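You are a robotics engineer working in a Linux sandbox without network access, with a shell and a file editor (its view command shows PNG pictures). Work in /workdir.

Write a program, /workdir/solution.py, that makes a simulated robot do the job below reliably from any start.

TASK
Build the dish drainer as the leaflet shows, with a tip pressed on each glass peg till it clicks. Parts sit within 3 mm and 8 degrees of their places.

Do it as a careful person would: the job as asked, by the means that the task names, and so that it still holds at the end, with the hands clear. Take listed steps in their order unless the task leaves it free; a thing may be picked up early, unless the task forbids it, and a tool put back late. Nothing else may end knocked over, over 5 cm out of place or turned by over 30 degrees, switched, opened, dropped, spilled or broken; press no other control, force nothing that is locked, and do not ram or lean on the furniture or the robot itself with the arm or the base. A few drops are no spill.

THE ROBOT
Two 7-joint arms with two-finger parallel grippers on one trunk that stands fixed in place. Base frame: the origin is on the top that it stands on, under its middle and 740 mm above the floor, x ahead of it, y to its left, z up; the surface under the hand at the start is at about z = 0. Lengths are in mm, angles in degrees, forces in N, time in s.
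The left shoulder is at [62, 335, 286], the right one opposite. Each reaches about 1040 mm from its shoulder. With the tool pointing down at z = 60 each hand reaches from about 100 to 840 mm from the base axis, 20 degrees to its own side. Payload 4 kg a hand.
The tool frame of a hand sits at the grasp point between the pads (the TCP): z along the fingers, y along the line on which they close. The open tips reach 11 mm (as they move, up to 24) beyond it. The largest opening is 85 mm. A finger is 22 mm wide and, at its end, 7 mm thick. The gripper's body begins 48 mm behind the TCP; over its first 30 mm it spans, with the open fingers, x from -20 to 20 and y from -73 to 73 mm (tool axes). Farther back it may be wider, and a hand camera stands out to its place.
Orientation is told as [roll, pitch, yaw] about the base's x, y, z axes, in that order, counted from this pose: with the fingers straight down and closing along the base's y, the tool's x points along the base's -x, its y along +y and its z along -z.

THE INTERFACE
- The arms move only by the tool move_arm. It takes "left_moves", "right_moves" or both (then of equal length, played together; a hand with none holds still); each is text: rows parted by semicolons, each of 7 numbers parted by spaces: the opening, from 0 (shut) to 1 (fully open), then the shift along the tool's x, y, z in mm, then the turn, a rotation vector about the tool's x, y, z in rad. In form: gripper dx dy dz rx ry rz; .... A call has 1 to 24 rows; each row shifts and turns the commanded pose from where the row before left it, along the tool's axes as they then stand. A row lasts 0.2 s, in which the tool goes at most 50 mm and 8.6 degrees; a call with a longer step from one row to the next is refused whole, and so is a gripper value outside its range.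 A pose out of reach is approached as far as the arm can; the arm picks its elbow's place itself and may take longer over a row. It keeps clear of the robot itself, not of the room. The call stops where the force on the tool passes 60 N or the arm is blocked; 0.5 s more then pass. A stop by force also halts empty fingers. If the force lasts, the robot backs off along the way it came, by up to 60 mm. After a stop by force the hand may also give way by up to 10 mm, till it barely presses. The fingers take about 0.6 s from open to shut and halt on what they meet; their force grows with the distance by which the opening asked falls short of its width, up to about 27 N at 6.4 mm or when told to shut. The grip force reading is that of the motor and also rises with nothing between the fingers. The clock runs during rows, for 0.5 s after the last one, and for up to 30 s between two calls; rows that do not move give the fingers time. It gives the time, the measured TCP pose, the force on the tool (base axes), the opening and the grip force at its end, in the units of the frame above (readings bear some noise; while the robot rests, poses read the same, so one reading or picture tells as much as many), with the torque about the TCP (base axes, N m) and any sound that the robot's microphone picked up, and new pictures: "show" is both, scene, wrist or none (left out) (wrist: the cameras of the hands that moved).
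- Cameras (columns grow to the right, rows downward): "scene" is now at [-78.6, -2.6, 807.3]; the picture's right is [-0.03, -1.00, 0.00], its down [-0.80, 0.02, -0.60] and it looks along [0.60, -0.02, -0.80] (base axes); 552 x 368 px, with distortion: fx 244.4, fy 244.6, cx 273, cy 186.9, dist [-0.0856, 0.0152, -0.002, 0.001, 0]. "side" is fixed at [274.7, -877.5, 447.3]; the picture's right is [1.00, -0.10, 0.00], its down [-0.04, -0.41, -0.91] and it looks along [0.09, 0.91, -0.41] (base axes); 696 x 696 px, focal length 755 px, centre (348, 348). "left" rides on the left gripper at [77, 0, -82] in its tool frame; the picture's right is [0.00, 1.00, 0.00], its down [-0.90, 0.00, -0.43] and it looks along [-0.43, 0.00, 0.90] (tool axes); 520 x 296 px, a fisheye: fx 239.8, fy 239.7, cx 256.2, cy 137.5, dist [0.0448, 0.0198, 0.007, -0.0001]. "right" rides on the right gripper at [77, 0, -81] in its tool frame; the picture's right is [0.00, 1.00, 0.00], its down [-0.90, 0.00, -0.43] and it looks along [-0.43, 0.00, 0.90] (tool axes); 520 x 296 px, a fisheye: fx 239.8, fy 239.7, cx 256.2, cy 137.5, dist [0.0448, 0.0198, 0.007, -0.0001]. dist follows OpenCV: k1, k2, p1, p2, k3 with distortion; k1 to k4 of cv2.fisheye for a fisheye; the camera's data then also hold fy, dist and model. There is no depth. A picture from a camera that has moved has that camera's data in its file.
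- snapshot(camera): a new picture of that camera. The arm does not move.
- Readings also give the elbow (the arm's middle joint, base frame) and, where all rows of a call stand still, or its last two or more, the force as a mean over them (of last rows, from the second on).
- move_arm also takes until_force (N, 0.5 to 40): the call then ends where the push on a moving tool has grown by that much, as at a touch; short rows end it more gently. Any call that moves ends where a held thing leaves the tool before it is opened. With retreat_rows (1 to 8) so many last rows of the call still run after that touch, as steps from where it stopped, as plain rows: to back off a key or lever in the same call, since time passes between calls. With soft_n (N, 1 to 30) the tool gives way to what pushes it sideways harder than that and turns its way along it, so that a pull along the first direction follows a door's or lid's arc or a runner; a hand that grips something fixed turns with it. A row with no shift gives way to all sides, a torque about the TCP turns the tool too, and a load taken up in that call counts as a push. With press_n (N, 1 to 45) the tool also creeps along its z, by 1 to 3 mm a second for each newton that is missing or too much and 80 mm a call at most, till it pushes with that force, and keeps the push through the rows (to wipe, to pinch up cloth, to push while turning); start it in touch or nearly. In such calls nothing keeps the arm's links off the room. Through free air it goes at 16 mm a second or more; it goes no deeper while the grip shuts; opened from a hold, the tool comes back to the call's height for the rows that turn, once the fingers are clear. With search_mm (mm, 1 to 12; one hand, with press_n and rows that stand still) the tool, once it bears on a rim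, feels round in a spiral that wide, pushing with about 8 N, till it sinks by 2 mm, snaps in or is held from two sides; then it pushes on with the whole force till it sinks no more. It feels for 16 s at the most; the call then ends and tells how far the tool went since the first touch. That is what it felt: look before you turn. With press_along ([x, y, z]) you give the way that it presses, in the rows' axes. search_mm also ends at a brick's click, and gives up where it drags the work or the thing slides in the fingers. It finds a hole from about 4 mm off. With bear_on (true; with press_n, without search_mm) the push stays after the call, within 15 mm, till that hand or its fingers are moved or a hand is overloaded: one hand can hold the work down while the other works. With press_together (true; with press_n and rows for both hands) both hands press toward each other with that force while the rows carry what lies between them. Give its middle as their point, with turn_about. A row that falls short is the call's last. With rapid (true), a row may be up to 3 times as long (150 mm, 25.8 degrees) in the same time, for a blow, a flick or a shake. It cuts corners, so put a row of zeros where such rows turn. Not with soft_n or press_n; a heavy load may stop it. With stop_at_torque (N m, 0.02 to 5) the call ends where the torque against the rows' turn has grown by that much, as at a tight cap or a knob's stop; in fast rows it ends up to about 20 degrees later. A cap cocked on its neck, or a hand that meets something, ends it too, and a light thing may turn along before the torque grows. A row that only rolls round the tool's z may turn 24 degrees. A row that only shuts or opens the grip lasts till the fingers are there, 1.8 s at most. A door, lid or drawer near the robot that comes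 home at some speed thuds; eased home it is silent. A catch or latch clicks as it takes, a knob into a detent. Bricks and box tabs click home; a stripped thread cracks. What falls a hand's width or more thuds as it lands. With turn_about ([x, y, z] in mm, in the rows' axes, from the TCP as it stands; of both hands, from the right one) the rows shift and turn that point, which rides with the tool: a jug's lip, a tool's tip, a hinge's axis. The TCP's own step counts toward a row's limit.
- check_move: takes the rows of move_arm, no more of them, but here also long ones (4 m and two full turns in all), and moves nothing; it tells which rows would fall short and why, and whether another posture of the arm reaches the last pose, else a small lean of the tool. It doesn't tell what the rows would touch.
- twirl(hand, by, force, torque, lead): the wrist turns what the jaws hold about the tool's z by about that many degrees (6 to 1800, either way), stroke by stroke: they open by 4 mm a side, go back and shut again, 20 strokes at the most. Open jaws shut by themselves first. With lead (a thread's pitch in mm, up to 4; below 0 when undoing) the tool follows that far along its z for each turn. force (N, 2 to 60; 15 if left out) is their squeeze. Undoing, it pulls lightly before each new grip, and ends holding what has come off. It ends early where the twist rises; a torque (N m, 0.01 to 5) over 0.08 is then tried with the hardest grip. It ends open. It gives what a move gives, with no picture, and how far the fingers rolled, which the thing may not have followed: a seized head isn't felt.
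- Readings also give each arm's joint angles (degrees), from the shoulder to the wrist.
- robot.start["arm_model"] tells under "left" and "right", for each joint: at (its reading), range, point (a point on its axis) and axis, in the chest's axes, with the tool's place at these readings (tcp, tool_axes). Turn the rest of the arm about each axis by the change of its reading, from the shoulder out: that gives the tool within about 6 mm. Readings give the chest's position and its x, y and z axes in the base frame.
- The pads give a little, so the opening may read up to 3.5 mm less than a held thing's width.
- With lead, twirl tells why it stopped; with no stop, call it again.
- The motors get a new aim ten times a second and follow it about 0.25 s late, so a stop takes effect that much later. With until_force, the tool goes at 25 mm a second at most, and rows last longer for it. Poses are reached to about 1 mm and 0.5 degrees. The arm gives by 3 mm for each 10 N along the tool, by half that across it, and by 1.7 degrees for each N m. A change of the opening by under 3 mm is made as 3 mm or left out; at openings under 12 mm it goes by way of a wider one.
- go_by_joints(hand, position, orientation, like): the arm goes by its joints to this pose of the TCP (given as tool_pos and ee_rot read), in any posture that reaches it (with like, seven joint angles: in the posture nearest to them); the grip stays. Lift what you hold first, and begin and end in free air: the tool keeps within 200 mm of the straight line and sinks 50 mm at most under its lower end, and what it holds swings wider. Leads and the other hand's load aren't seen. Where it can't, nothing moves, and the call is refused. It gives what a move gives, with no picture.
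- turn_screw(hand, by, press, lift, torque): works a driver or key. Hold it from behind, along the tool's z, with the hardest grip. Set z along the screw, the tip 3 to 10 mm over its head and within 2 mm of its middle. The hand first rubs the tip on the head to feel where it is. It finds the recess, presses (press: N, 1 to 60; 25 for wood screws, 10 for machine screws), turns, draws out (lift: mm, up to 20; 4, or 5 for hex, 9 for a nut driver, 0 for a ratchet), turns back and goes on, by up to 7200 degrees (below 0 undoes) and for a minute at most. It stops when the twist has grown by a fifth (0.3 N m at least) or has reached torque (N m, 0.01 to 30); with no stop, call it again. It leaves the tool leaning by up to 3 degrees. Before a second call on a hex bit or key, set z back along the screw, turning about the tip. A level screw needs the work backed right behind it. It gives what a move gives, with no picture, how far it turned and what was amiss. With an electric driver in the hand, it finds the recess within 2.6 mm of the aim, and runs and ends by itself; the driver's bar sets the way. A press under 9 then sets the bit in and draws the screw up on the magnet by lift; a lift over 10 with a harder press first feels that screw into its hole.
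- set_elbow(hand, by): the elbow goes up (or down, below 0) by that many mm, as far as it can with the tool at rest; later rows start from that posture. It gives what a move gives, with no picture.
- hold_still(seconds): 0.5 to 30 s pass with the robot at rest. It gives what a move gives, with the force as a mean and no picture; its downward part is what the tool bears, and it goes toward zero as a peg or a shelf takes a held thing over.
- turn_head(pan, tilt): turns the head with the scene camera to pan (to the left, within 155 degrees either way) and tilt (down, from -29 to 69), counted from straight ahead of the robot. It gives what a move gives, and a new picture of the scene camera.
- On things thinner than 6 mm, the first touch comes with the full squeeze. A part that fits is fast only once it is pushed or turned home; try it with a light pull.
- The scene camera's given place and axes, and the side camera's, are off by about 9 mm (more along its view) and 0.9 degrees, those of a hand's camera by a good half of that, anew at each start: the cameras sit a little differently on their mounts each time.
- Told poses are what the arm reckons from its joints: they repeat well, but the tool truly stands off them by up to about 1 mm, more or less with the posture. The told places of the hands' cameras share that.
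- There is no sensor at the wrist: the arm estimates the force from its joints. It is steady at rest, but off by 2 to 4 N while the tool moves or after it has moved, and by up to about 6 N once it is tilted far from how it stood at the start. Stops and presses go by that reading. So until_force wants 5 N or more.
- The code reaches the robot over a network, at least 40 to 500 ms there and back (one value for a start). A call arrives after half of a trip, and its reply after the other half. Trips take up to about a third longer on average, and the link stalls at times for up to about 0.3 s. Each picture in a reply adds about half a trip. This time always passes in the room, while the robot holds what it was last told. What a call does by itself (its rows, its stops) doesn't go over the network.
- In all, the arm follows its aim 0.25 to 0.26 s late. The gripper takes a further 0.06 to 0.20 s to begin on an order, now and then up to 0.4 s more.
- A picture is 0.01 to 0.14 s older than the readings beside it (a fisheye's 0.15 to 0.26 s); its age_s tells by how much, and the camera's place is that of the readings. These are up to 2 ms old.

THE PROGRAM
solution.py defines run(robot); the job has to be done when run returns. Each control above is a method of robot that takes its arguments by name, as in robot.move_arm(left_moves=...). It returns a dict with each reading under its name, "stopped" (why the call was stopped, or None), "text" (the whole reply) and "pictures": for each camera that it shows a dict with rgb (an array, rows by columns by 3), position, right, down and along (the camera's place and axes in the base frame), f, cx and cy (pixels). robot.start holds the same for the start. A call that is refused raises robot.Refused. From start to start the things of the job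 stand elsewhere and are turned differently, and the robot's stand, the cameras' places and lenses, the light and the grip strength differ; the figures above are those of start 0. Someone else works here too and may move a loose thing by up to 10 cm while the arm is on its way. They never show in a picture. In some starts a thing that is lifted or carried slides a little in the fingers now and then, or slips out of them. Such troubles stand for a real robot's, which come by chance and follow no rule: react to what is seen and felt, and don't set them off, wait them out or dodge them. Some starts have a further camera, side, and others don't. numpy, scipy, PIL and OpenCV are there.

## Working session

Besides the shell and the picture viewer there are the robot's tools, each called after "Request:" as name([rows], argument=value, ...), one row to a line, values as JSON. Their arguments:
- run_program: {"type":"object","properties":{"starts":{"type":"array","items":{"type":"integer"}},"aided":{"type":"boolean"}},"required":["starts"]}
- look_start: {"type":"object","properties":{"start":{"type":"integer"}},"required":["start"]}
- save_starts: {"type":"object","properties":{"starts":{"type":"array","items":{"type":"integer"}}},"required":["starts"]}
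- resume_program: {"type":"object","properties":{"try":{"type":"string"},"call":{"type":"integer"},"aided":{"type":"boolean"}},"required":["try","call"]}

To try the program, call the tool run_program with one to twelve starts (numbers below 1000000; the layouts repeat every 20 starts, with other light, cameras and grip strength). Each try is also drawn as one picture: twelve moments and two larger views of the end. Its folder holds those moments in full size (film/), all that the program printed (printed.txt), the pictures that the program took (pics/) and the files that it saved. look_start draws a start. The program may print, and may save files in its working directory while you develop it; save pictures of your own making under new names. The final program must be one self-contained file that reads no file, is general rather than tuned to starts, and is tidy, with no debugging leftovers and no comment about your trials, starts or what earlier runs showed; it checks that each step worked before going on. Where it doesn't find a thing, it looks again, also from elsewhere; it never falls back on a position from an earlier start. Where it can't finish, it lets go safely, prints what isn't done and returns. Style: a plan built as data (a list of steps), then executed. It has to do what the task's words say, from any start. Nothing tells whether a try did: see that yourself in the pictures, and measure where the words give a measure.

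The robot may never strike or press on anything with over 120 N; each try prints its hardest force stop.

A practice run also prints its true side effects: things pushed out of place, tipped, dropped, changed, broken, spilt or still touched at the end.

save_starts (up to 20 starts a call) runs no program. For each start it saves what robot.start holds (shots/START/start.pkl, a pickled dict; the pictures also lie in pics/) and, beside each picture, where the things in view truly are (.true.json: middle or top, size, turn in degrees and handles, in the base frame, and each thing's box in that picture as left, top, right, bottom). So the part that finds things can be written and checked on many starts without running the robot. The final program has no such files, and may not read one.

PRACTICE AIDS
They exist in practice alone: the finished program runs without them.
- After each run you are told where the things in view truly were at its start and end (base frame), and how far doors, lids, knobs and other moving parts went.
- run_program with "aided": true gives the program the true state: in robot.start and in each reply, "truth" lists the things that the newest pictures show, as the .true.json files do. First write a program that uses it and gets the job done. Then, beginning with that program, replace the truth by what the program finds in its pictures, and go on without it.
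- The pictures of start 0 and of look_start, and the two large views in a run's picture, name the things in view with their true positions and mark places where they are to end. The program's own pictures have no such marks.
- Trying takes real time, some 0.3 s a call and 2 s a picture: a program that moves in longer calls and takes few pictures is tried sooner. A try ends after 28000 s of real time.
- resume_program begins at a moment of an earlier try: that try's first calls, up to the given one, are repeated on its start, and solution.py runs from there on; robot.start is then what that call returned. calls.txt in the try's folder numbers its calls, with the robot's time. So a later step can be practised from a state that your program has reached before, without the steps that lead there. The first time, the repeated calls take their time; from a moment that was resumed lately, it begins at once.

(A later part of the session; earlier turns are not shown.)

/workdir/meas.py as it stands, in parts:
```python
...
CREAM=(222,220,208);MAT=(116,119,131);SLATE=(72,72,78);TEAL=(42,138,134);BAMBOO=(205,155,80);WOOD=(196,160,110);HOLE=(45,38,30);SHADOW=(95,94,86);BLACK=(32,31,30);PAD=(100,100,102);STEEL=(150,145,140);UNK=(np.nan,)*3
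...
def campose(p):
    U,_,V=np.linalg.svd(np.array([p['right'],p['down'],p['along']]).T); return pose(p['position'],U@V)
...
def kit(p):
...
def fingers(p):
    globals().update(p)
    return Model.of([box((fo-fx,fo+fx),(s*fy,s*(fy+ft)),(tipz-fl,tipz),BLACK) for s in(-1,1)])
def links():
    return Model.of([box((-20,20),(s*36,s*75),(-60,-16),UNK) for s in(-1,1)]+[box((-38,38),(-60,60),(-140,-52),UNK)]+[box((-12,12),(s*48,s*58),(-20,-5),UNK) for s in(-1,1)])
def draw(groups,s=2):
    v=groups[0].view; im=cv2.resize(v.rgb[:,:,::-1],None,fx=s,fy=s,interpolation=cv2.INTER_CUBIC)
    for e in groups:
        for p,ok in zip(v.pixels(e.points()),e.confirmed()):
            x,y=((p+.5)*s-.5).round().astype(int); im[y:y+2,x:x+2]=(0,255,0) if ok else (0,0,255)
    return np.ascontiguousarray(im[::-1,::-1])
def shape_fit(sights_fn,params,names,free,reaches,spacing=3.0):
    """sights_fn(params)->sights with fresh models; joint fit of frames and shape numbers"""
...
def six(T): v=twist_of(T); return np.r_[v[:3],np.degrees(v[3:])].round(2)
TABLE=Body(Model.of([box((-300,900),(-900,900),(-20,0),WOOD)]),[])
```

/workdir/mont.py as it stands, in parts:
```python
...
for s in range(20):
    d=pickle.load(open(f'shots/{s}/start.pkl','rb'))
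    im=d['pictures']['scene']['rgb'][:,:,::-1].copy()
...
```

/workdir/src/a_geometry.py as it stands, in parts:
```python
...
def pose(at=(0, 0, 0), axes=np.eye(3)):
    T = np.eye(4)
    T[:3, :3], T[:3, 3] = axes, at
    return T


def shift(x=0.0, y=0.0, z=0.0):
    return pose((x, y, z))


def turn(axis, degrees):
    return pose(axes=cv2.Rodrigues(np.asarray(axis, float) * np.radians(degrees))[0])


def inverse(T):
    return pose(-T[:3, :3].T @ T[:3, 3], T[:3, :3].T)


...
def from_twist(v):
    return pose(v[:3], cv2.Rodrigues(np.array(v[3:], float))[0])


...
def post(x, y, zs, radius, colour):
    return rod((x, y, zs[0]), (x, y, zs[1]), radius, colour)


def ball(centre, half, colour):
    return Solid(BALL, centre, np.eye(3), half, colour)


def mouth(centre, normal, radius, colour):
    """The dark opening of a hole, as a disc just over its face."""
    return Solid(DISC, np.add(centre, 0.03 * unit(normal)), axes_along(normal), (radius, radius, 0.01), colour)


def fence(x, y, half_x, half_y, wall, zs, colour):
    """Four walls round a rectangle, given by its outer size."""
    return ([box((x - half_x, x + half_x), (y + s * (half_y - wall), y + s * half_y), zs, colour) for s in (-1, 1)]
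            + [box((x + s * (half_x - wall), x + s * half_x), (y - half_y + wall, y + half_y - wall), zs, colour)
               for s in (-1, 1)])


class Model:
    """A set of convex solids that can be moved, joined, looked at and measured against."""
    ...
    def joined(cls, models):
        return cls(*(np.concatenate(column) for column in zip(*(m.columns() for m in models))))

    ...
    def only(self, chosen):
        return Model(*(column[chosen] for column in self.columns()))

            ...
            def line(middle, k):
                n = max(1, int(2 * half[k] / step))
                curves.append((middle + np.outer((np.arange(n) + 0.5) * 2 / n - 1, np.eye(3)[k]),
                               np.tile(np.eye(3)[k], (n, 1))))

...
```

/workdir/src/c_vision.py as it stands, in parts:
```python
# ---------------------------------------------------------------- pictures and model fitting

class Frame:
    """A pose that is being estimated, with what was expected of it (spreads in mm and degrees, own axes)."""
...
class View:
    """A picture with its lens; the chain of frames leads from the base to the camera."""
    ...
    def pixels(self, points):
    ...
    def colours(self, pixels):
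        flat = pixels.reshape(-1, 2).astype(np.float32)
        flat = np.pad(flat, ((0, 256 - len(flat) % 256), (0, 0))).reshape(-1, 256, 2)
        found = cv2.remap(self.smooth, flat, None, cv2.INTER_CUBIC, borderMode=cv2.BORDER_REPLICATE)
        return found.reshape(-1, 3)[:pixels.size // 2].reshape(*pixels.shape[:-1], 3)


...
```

View /workdir/v/m.png

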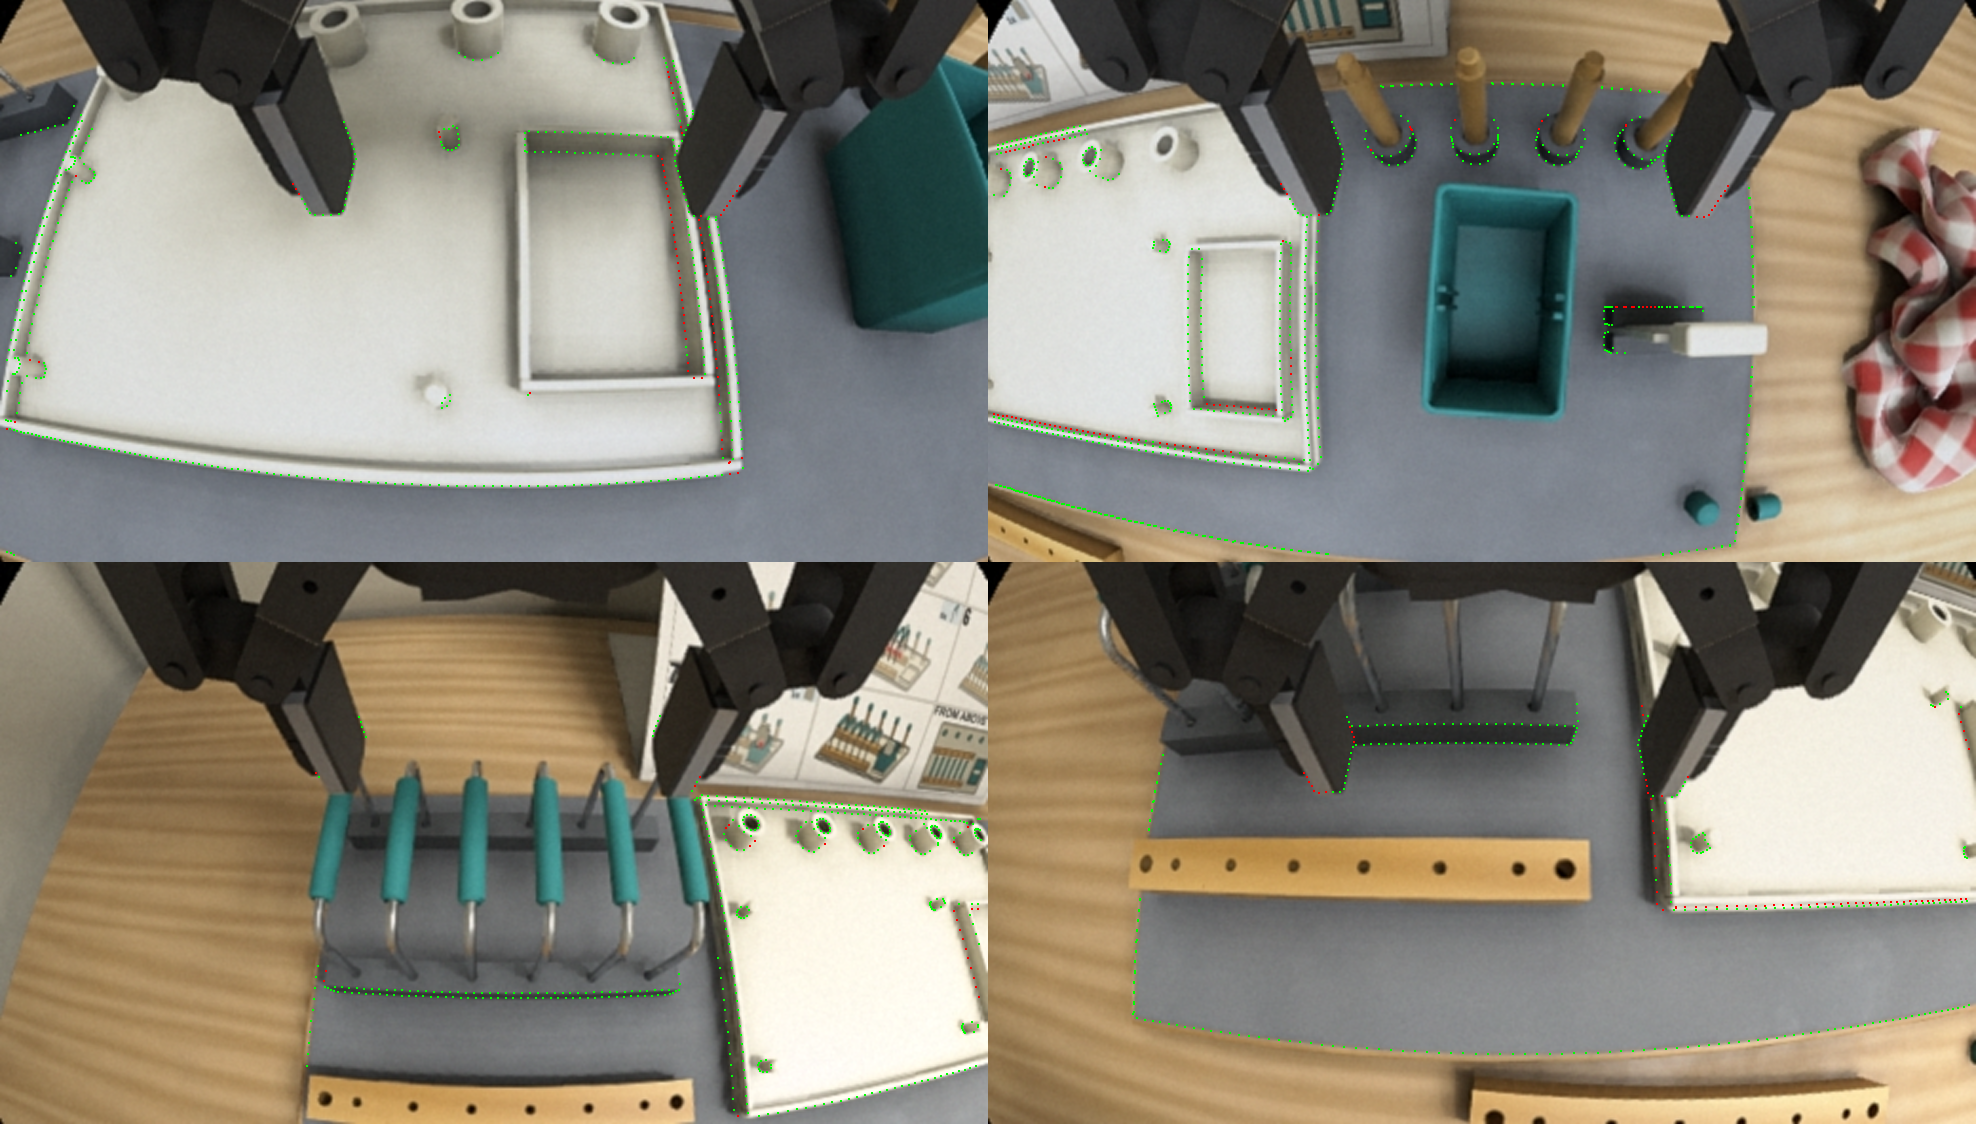

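```bash
cd /workdir; cat > m2.py <<'E'
exec(open('meas.py').read())
S=[s for s in pickle.load(open('runs/004_start0/shots.pkl','rb')) if s['cam']!='scene']
p,KT,M,TT=pickle.load(open('m1.pkl','rb'))
V=[View(s,[Frame(t,.2,.05),Frame(M[s['cam']])]) for s,t in zip(S,TT)]
kb=Body(kit(p),[Frame(KT)]); L=Model.joined([links(),Model.of([box((-13,13),(s*41,s*53),(-30,13),UNK) for s in(-1,1)])])
q=dict(pgr=6,pgs=4,pgz=88,pgt=98, rl=106,rw2=12,rh=22,hp=32,hr=2.7,er=4,ey=96,hl=50,wr=2.5,sl=35,sr2=6,hz=92,bend=12,
 ox=45,oy=28,oz=78,ow=2.5,rib=3.2,ribw=1.5,ribl=4,ribz=76,dhx=6,dhy=20,dz0=76,dz1=94,dpx=1.5,dpy=24.5,tr=8.5,tzz=15,td=5.5)
def peg(): return Model.of([post(0,0,(0,pgz),pgr,BAMBOO),post(0,0,(pgz,pgt),pgs,BAMBOO)])
def rail(): return Model.of([box((-rw2,rw2),(-rl,rl),(0,rh),BAMBOO)]+[mouth((0,(k-2.5)*hp,rh),Z,hr,HOLE) for k in range(6)]+[mouth((0,s*ey,rh),Z,er,HOLE) for s in(-1,1)])
def hoop():
    o=[rod((-sl,0,hz),(sl,0,hz),sr2,TEAL)]
    for s in(-1,1):
        pts=[(s*hl,0,0),(s*hl,0,hz-bend),(s*(hl-.29*bend),0,hz-.29*bend),(s*(hl-bend),0,hz),(s*sl,0,hz)]
        o+=[rod(a,b,wr,STEEL) for a,b in zip(pts,pts[1:])]
    return Model.of(o)
def pot(): return Model.of(fence(0,0,ox,oy,ow,(2,oz),TEAL)+[box((-ox,ox),(-oy,oy),(0,2),(30,90,90))]+[box((s*(rib-ribw/2),s*(rib+ribw/2)),(t*(oy-ow),t*(oy-ow-ribl)),(2,ribz),TEAL) for s in(-1,1) for t in(-1,1)])
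def div(): return Model.of([box((-dhx,dhx),(-dhy,dhy),(dz0,dz1),CREAM),box((-dpx,dpx),(-dpy,dpy),(0,dz0),CREAM)])
def tip(): return Model.of([post(0,0,(0,tzz),tr,TEAL),ball((0,0,tzz),(tr,tr,td),TEAL)])
parts=[(peg,Frame(shift(463,-190-47*k,11),(2,2,.2),(1,1,.01))) for k in range(5)]+[(rail,Frame(shift(292,308,11),(2,2,.2),(.1,.1,2))),(rail,Frame(shift(180,143,0)@turn(Z,-5),(2,2,.2),(.1,.1,2))),(pot,Frame(shift(372,-249,11)@turn(Z,-4),(2,2,.2),(.1,.1,2))),(div,Frame(shift(358,-335,11),(2,2,.2),(1,2,2)))]+[(hoop,Frame(shift(415,222+34*k,11),(2,2,.2),(3,.2,1))) for k in range(6)]
def sights(q):
    globals().update(q); ms={f:f() for f in(peg,rail,hoop,pot,div)}
    B=[Body(ms[f],[fr]) for f,fr in parts]
    return [Sight(v,B,[TABLE,kb,Body(L,v.chain[:1])]) for v in V[14:37]]
G=shape_fit(sights,q,[n for n in q if n not in('tr','tzz','td')],[f for _,f in parts]+[v.chain[0] for v in V[14:37]],(4,3,2,1.5,1.5),3)
np.set_printoptions(suppress=True)
for f,fr in parts: print(f.__name__,six(fr.T))
n=len(parts); ims=[draw(G[n*(i-14):n*(i-13)],1.9) for i in(15,22,31,27)]
cv2.imwrite('v/m.png',np.vstack([np.hstack(ims[i:i+2]) for i in(0,2)]))
E
time python3 m2.py
```

```text
4 agree 0.616 med 0.78
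3 agree 0.733 med 0.296
2 agree 0.743 med 0.26
1.5 agree 0.746 med 0.236
1.5 agree 0.745 med 0.227
pgr=5.78 pgs=3.90 pgz=87.22 pgt=96.16 rl=106.07 rw2=12.18 rh=21.62 hp=31.00 hr=2.41 er=3.89 ey=96.04 hl=49.92 wr=2.19 sl=31.59 sr2=5.97 hz=91.16 bend=12.27 ox=44.66 oy=27.72 oz=76.71 ow=2.54 rib=3.70 ribw=2.06 ribl=4.10 ribz=74.65 dhx=5.82 dhy=17.51 dz0=75.23 dz1=92.21 dpx=1.84 dpy=24.06
peg [ 462.52 -189.76   10.94    0.16    0.03    0.  ]
peg [ 462.67 -236.81   10.97   -0.02   -0.05    0.  ]
peg [ 462.48 -283.91   11.02   -0.21    0.      0.  ]
peg [ 462.52 -330.84   11.03   -0.28    0.05    0.  ]
peg [ 462.48 -377.69   11.03   -0.28    0.16    0.  ]
rail [291.44 307.93  10.92  -0.01   0.03   0.06]
rail [179.59 142.73   0.09   0.     0.01  -5.02]
pot [ 371.52 -248.84   11.34    0.05    0.09   -3.74]
div [ 357.72 -334.74   11.     -0.05    0.02   -0.09]
hoop [414.54 222.84  11.15   1.74  -0.06   0.32]
hoop [414.59 256.66  11.08   1.64  -0.06  -0.09]
hoop [414.43 290.25  10.99   1.31   0.03   0.03]
hoop [414.77 326.86  10.97   2.92  -0.05  -0.24]
hoop [414.41 358.07  10.91   1.11   0.03  -0.03]
hoop [414.4  391.67  10.95   0.76   0.01   0.02]
real	0m38.391s
user	0m44.275s
sys	0m4.750s
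```

View /workdir/v/m.png

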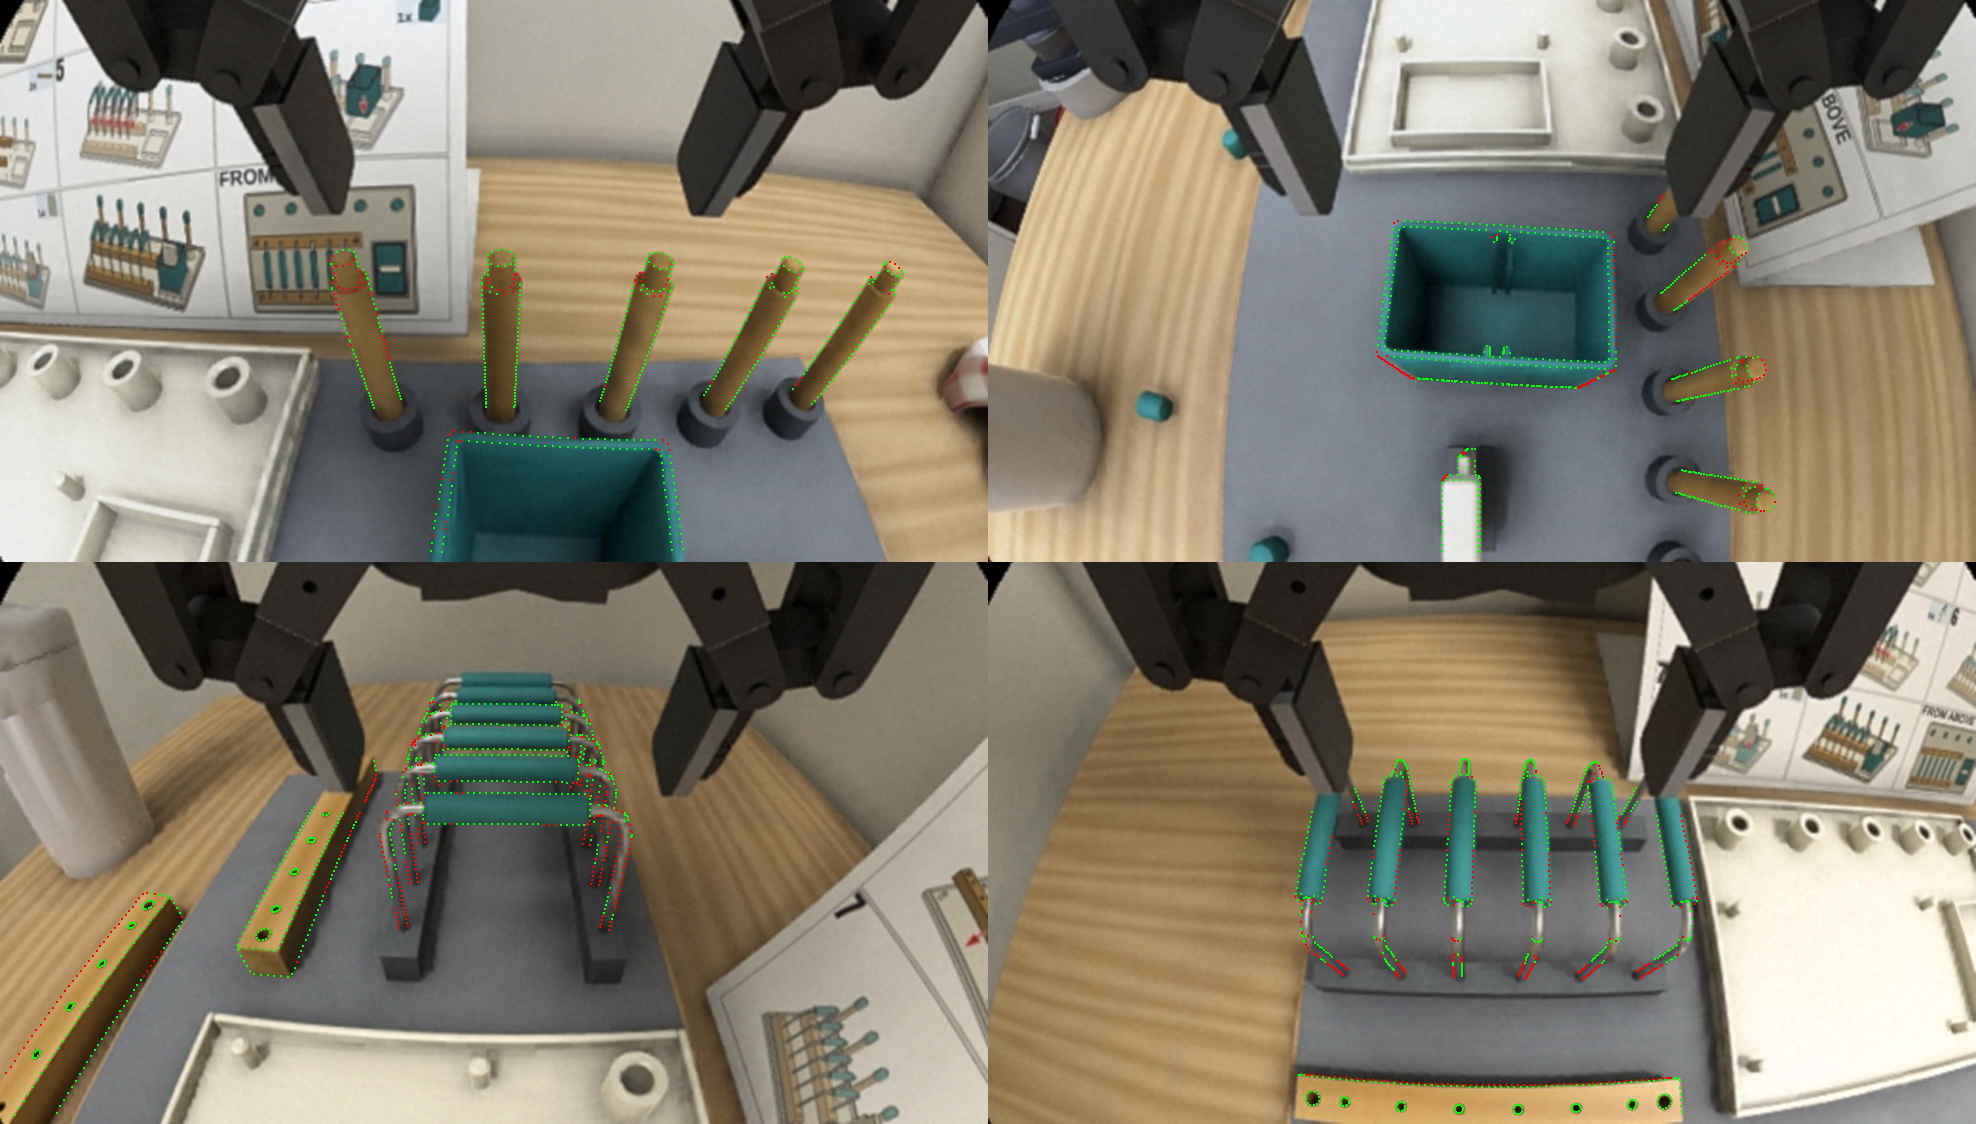

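```bash
cd /workdir; cat > m3.py <<'E'
exec(open('meas.py').read())
ims=[]
for s,kx,ky in((0,385,10),(10,385,-140),(7,335,60),(14,385,260)):
    d=pickle.load(open(f'shots/{s}/start.pkl','rb')); p=d['pictures']['scene']; v=View(p,[Frame(campose(p))])
    xs=np.arange(1000,-300,-2.5); ys=np.arange(1200,-1200,-2.5)
    P=np.stack([*np.meshgrid(xs,ys,indexing='ij'),np.zeros((len(xs),len(ys)))],-1)
    im=np.ascontiguousarray(v.colours(v.pixels(P)).clip(0,255).astype(np.uint8)[:,:,::-1])
    for y in range(-1000,1001,200):
        c=int((1200-(y+ky))/2.5); cv2.line(im,(c,0),(c,520),(255,0,0),1); cv2.putText(im,str(y),(c+2,12),0,.4,(0,0,255))
    for x in range(-600,601,200):
        r=int((1000-(x+kx))/2.5); cv2.line(im,(0,r),(960,r),(255,0,0),1); cv2.putText(im,str(x),(2,r-2),0,.4,(0,0,255))
    ims.append(im)
cv2.imwrite('v/m.png',np.vstack([np.hstack(ims[:2]),np.hstack(ims[2:])]))
E
python3 m3.py
```

```text
(no output)
```

View /workdir/v/m.png

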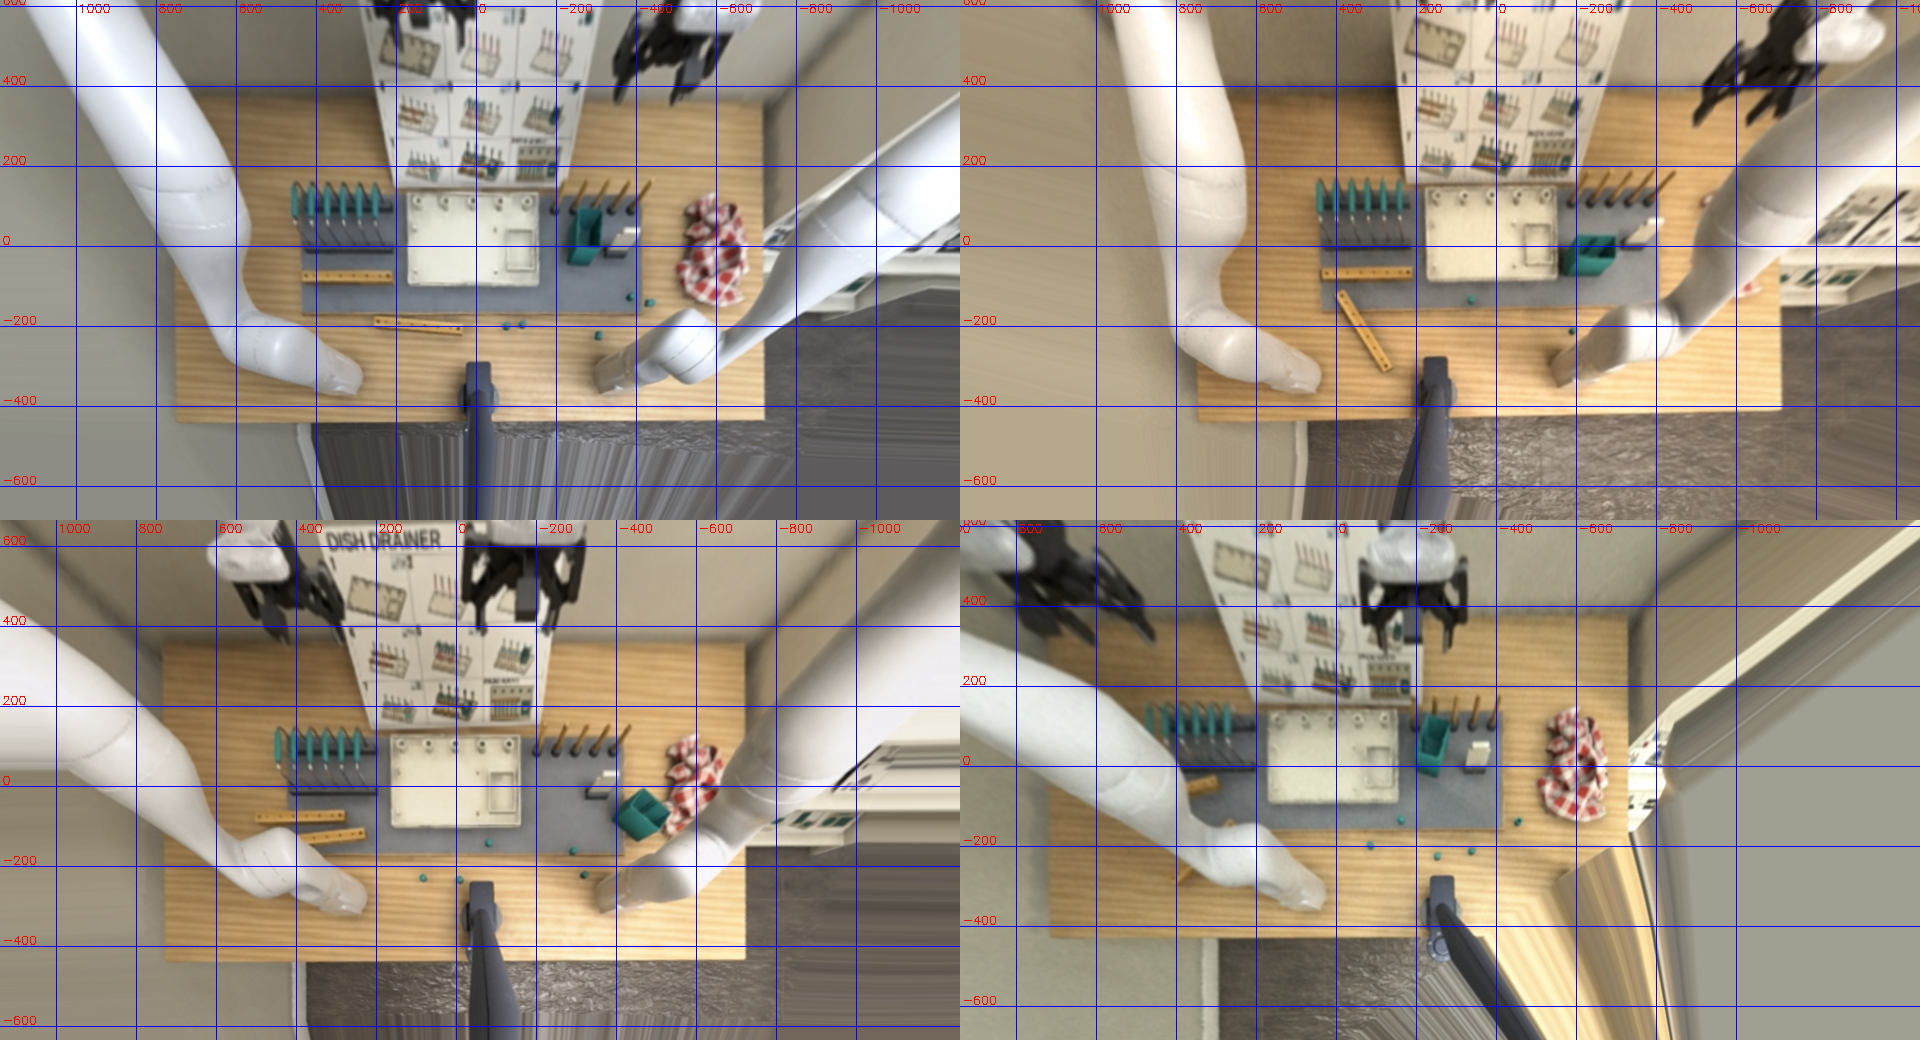

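```bash
cd /workdir; cat > m4.py <<'E'
src=open('m2.py').read().split('def sights')[0]; exec(src)
np.set_printoptions(suppress=True)
q.update(pgz=88.5,pgt=97.6,hp=31,sl=32,wr=2.3,hz=92,ox=44.8,oy=27.8,rib=3.7,ribw=2,dhy=17.7,dpx=1.9,dpy=24.3,dz0=76.5,hr=2.5)
p.update(fy=42.65,fo=0,tipz=11,fx=10,ft=7.5)
for n in('tz','fz','sz','pz','gz','cz','rz','dz'): p[n]+=1
a={**p,**q}
mount={h:Frame(M[h],8,1) for h in M}; K=Frame(KT,(3,3,.01),(.01,.01,1))
V=[View(s,[Frame(campose(s)@inverse(from_twist(np.array([77.3,0,-81.4,-0.3493,-0.3477,1.5423]))),.6,.1),mount[s['cam']]]) for s in S]
for v,t in zip(V,TT): v.chain[0].T=shift(z=1)@t
L=links()
for f,fr in parts: fr.spread[2]=.02
def sights(a):
    globals().update(a); ms={f:f() for f in(peg,rail,hoop,pot,div)}
    k=kit(a); B=[Body(ms[f],[fr]) for f,fr in parts if f!=hoop]; O=[Body(ms[f].only([0]),[fr]) for f,fr in parts if f==hoop]
    return [Sight(v,[Body(k,[K]),Body(fingers(a),v.chain[:1])]+B+O,[TABLE,Body(L,v.chain[:1])]) for v in V]
names=[n for n in a if n not in 'tr tzz td pgt rh oz dz1 hz fy fo fl wr hl bend'.split()]
G=shape_fit(sights,a,names,[K]+list(mount.values())+[f for _,f in parts]+[v.chain[0] for v in V],(3,2,1.5,1.5),5)
print(six(K.T),[six(inverse(m.expected)@m.T) for m in mount.values()])
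D=np.array([six(v.chain[0].T@inverse(pose(v.chain[0].T[:3,3],v.chain[0].expected[:3,:3])))[3:].tolist()+(v.chain[0].T-v.chain[0].expected)[:3,3].tolist() for v in V]); print(D[:27].mean(0).round(2),D[27:].mean(0).round(2),D.std(0).round(2))
n=len(G)//len(V); ims=[draw(G[n*i+1:n*i+2],5)[250:650,550:2100] for i in(11,40)]
cv2.imwrite('v/m.png',np.vstack(ims))
E
time python3 m4.py
```

```text
3 agree 0.819 med 0.356
2 agree 0.863 med 0.2
1.5 agree 0.861 med 0.187
1.5 agree 0.859 med 0.183
tx=108.17 ty=156.18 tz=28.33 tw=3.72 fz=20.78 sx=78.24 sy=0.10 sp=64.10 sz=42.04 sr=10.73 sh=6.07 px0=-79.92 px1=20.27 py0=-53.99 py1=138.30 pz=35.22 pr=3.72 gx=-29.97 gy=-112.16 ghx=48.92 ghy=31.91 gz=34.39 gw=3.19 bx0=-172.56 bx1=116.73 by0=-417.12 by1=417.10 cx=77.36 cy=-200.29 cp=47.03 cz=28.77 cr=12.63 rx0=-20.75 rx1=79.35 ry0=194.53 ry1=402.84 rw=9.12 rz=30.77 dx=-27.67 dy=-345.37 dl=25.67 dw0=2.41 dw1=12.00 dz=30.91 tipz=10.51 fx=9.69 ft=8.29 pgr=5.80 pgs=3.87 pgz=88.44 rl=106.17 rw2=12.21 hp=31.04 hr=2.42 er=3.86 ey=96.15 sl=31.13 sr2=5.99 ox=44.44 oy=27.53 ow=2.30 rib=3.71 ribw=2.16 ribl=4.14 ribz=75.97 dhx=5.77 dhy=17.50 dz0=76.08 dpx=1.84 dpy=24.11
[384.78   9.96  -0.03  -0.01  -0.02  -0.  ] [array([ 0.04, -0.7 , -1.58, -0.03, -0.06,  0.03]), array([ 0.18, -0.83, -1.16, -0.04, -0.08,  0.04])]
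[-0.05  0.01 -0.01  0.02 -0.17  0.04] [-0.03  0.01  0.01  0.06  0.37 -0.15] [0.07 0.08 0.07 0.43 0.6  0.43]
real	1m42.496s
user	1m29.852s
sys	0m35.778s
```

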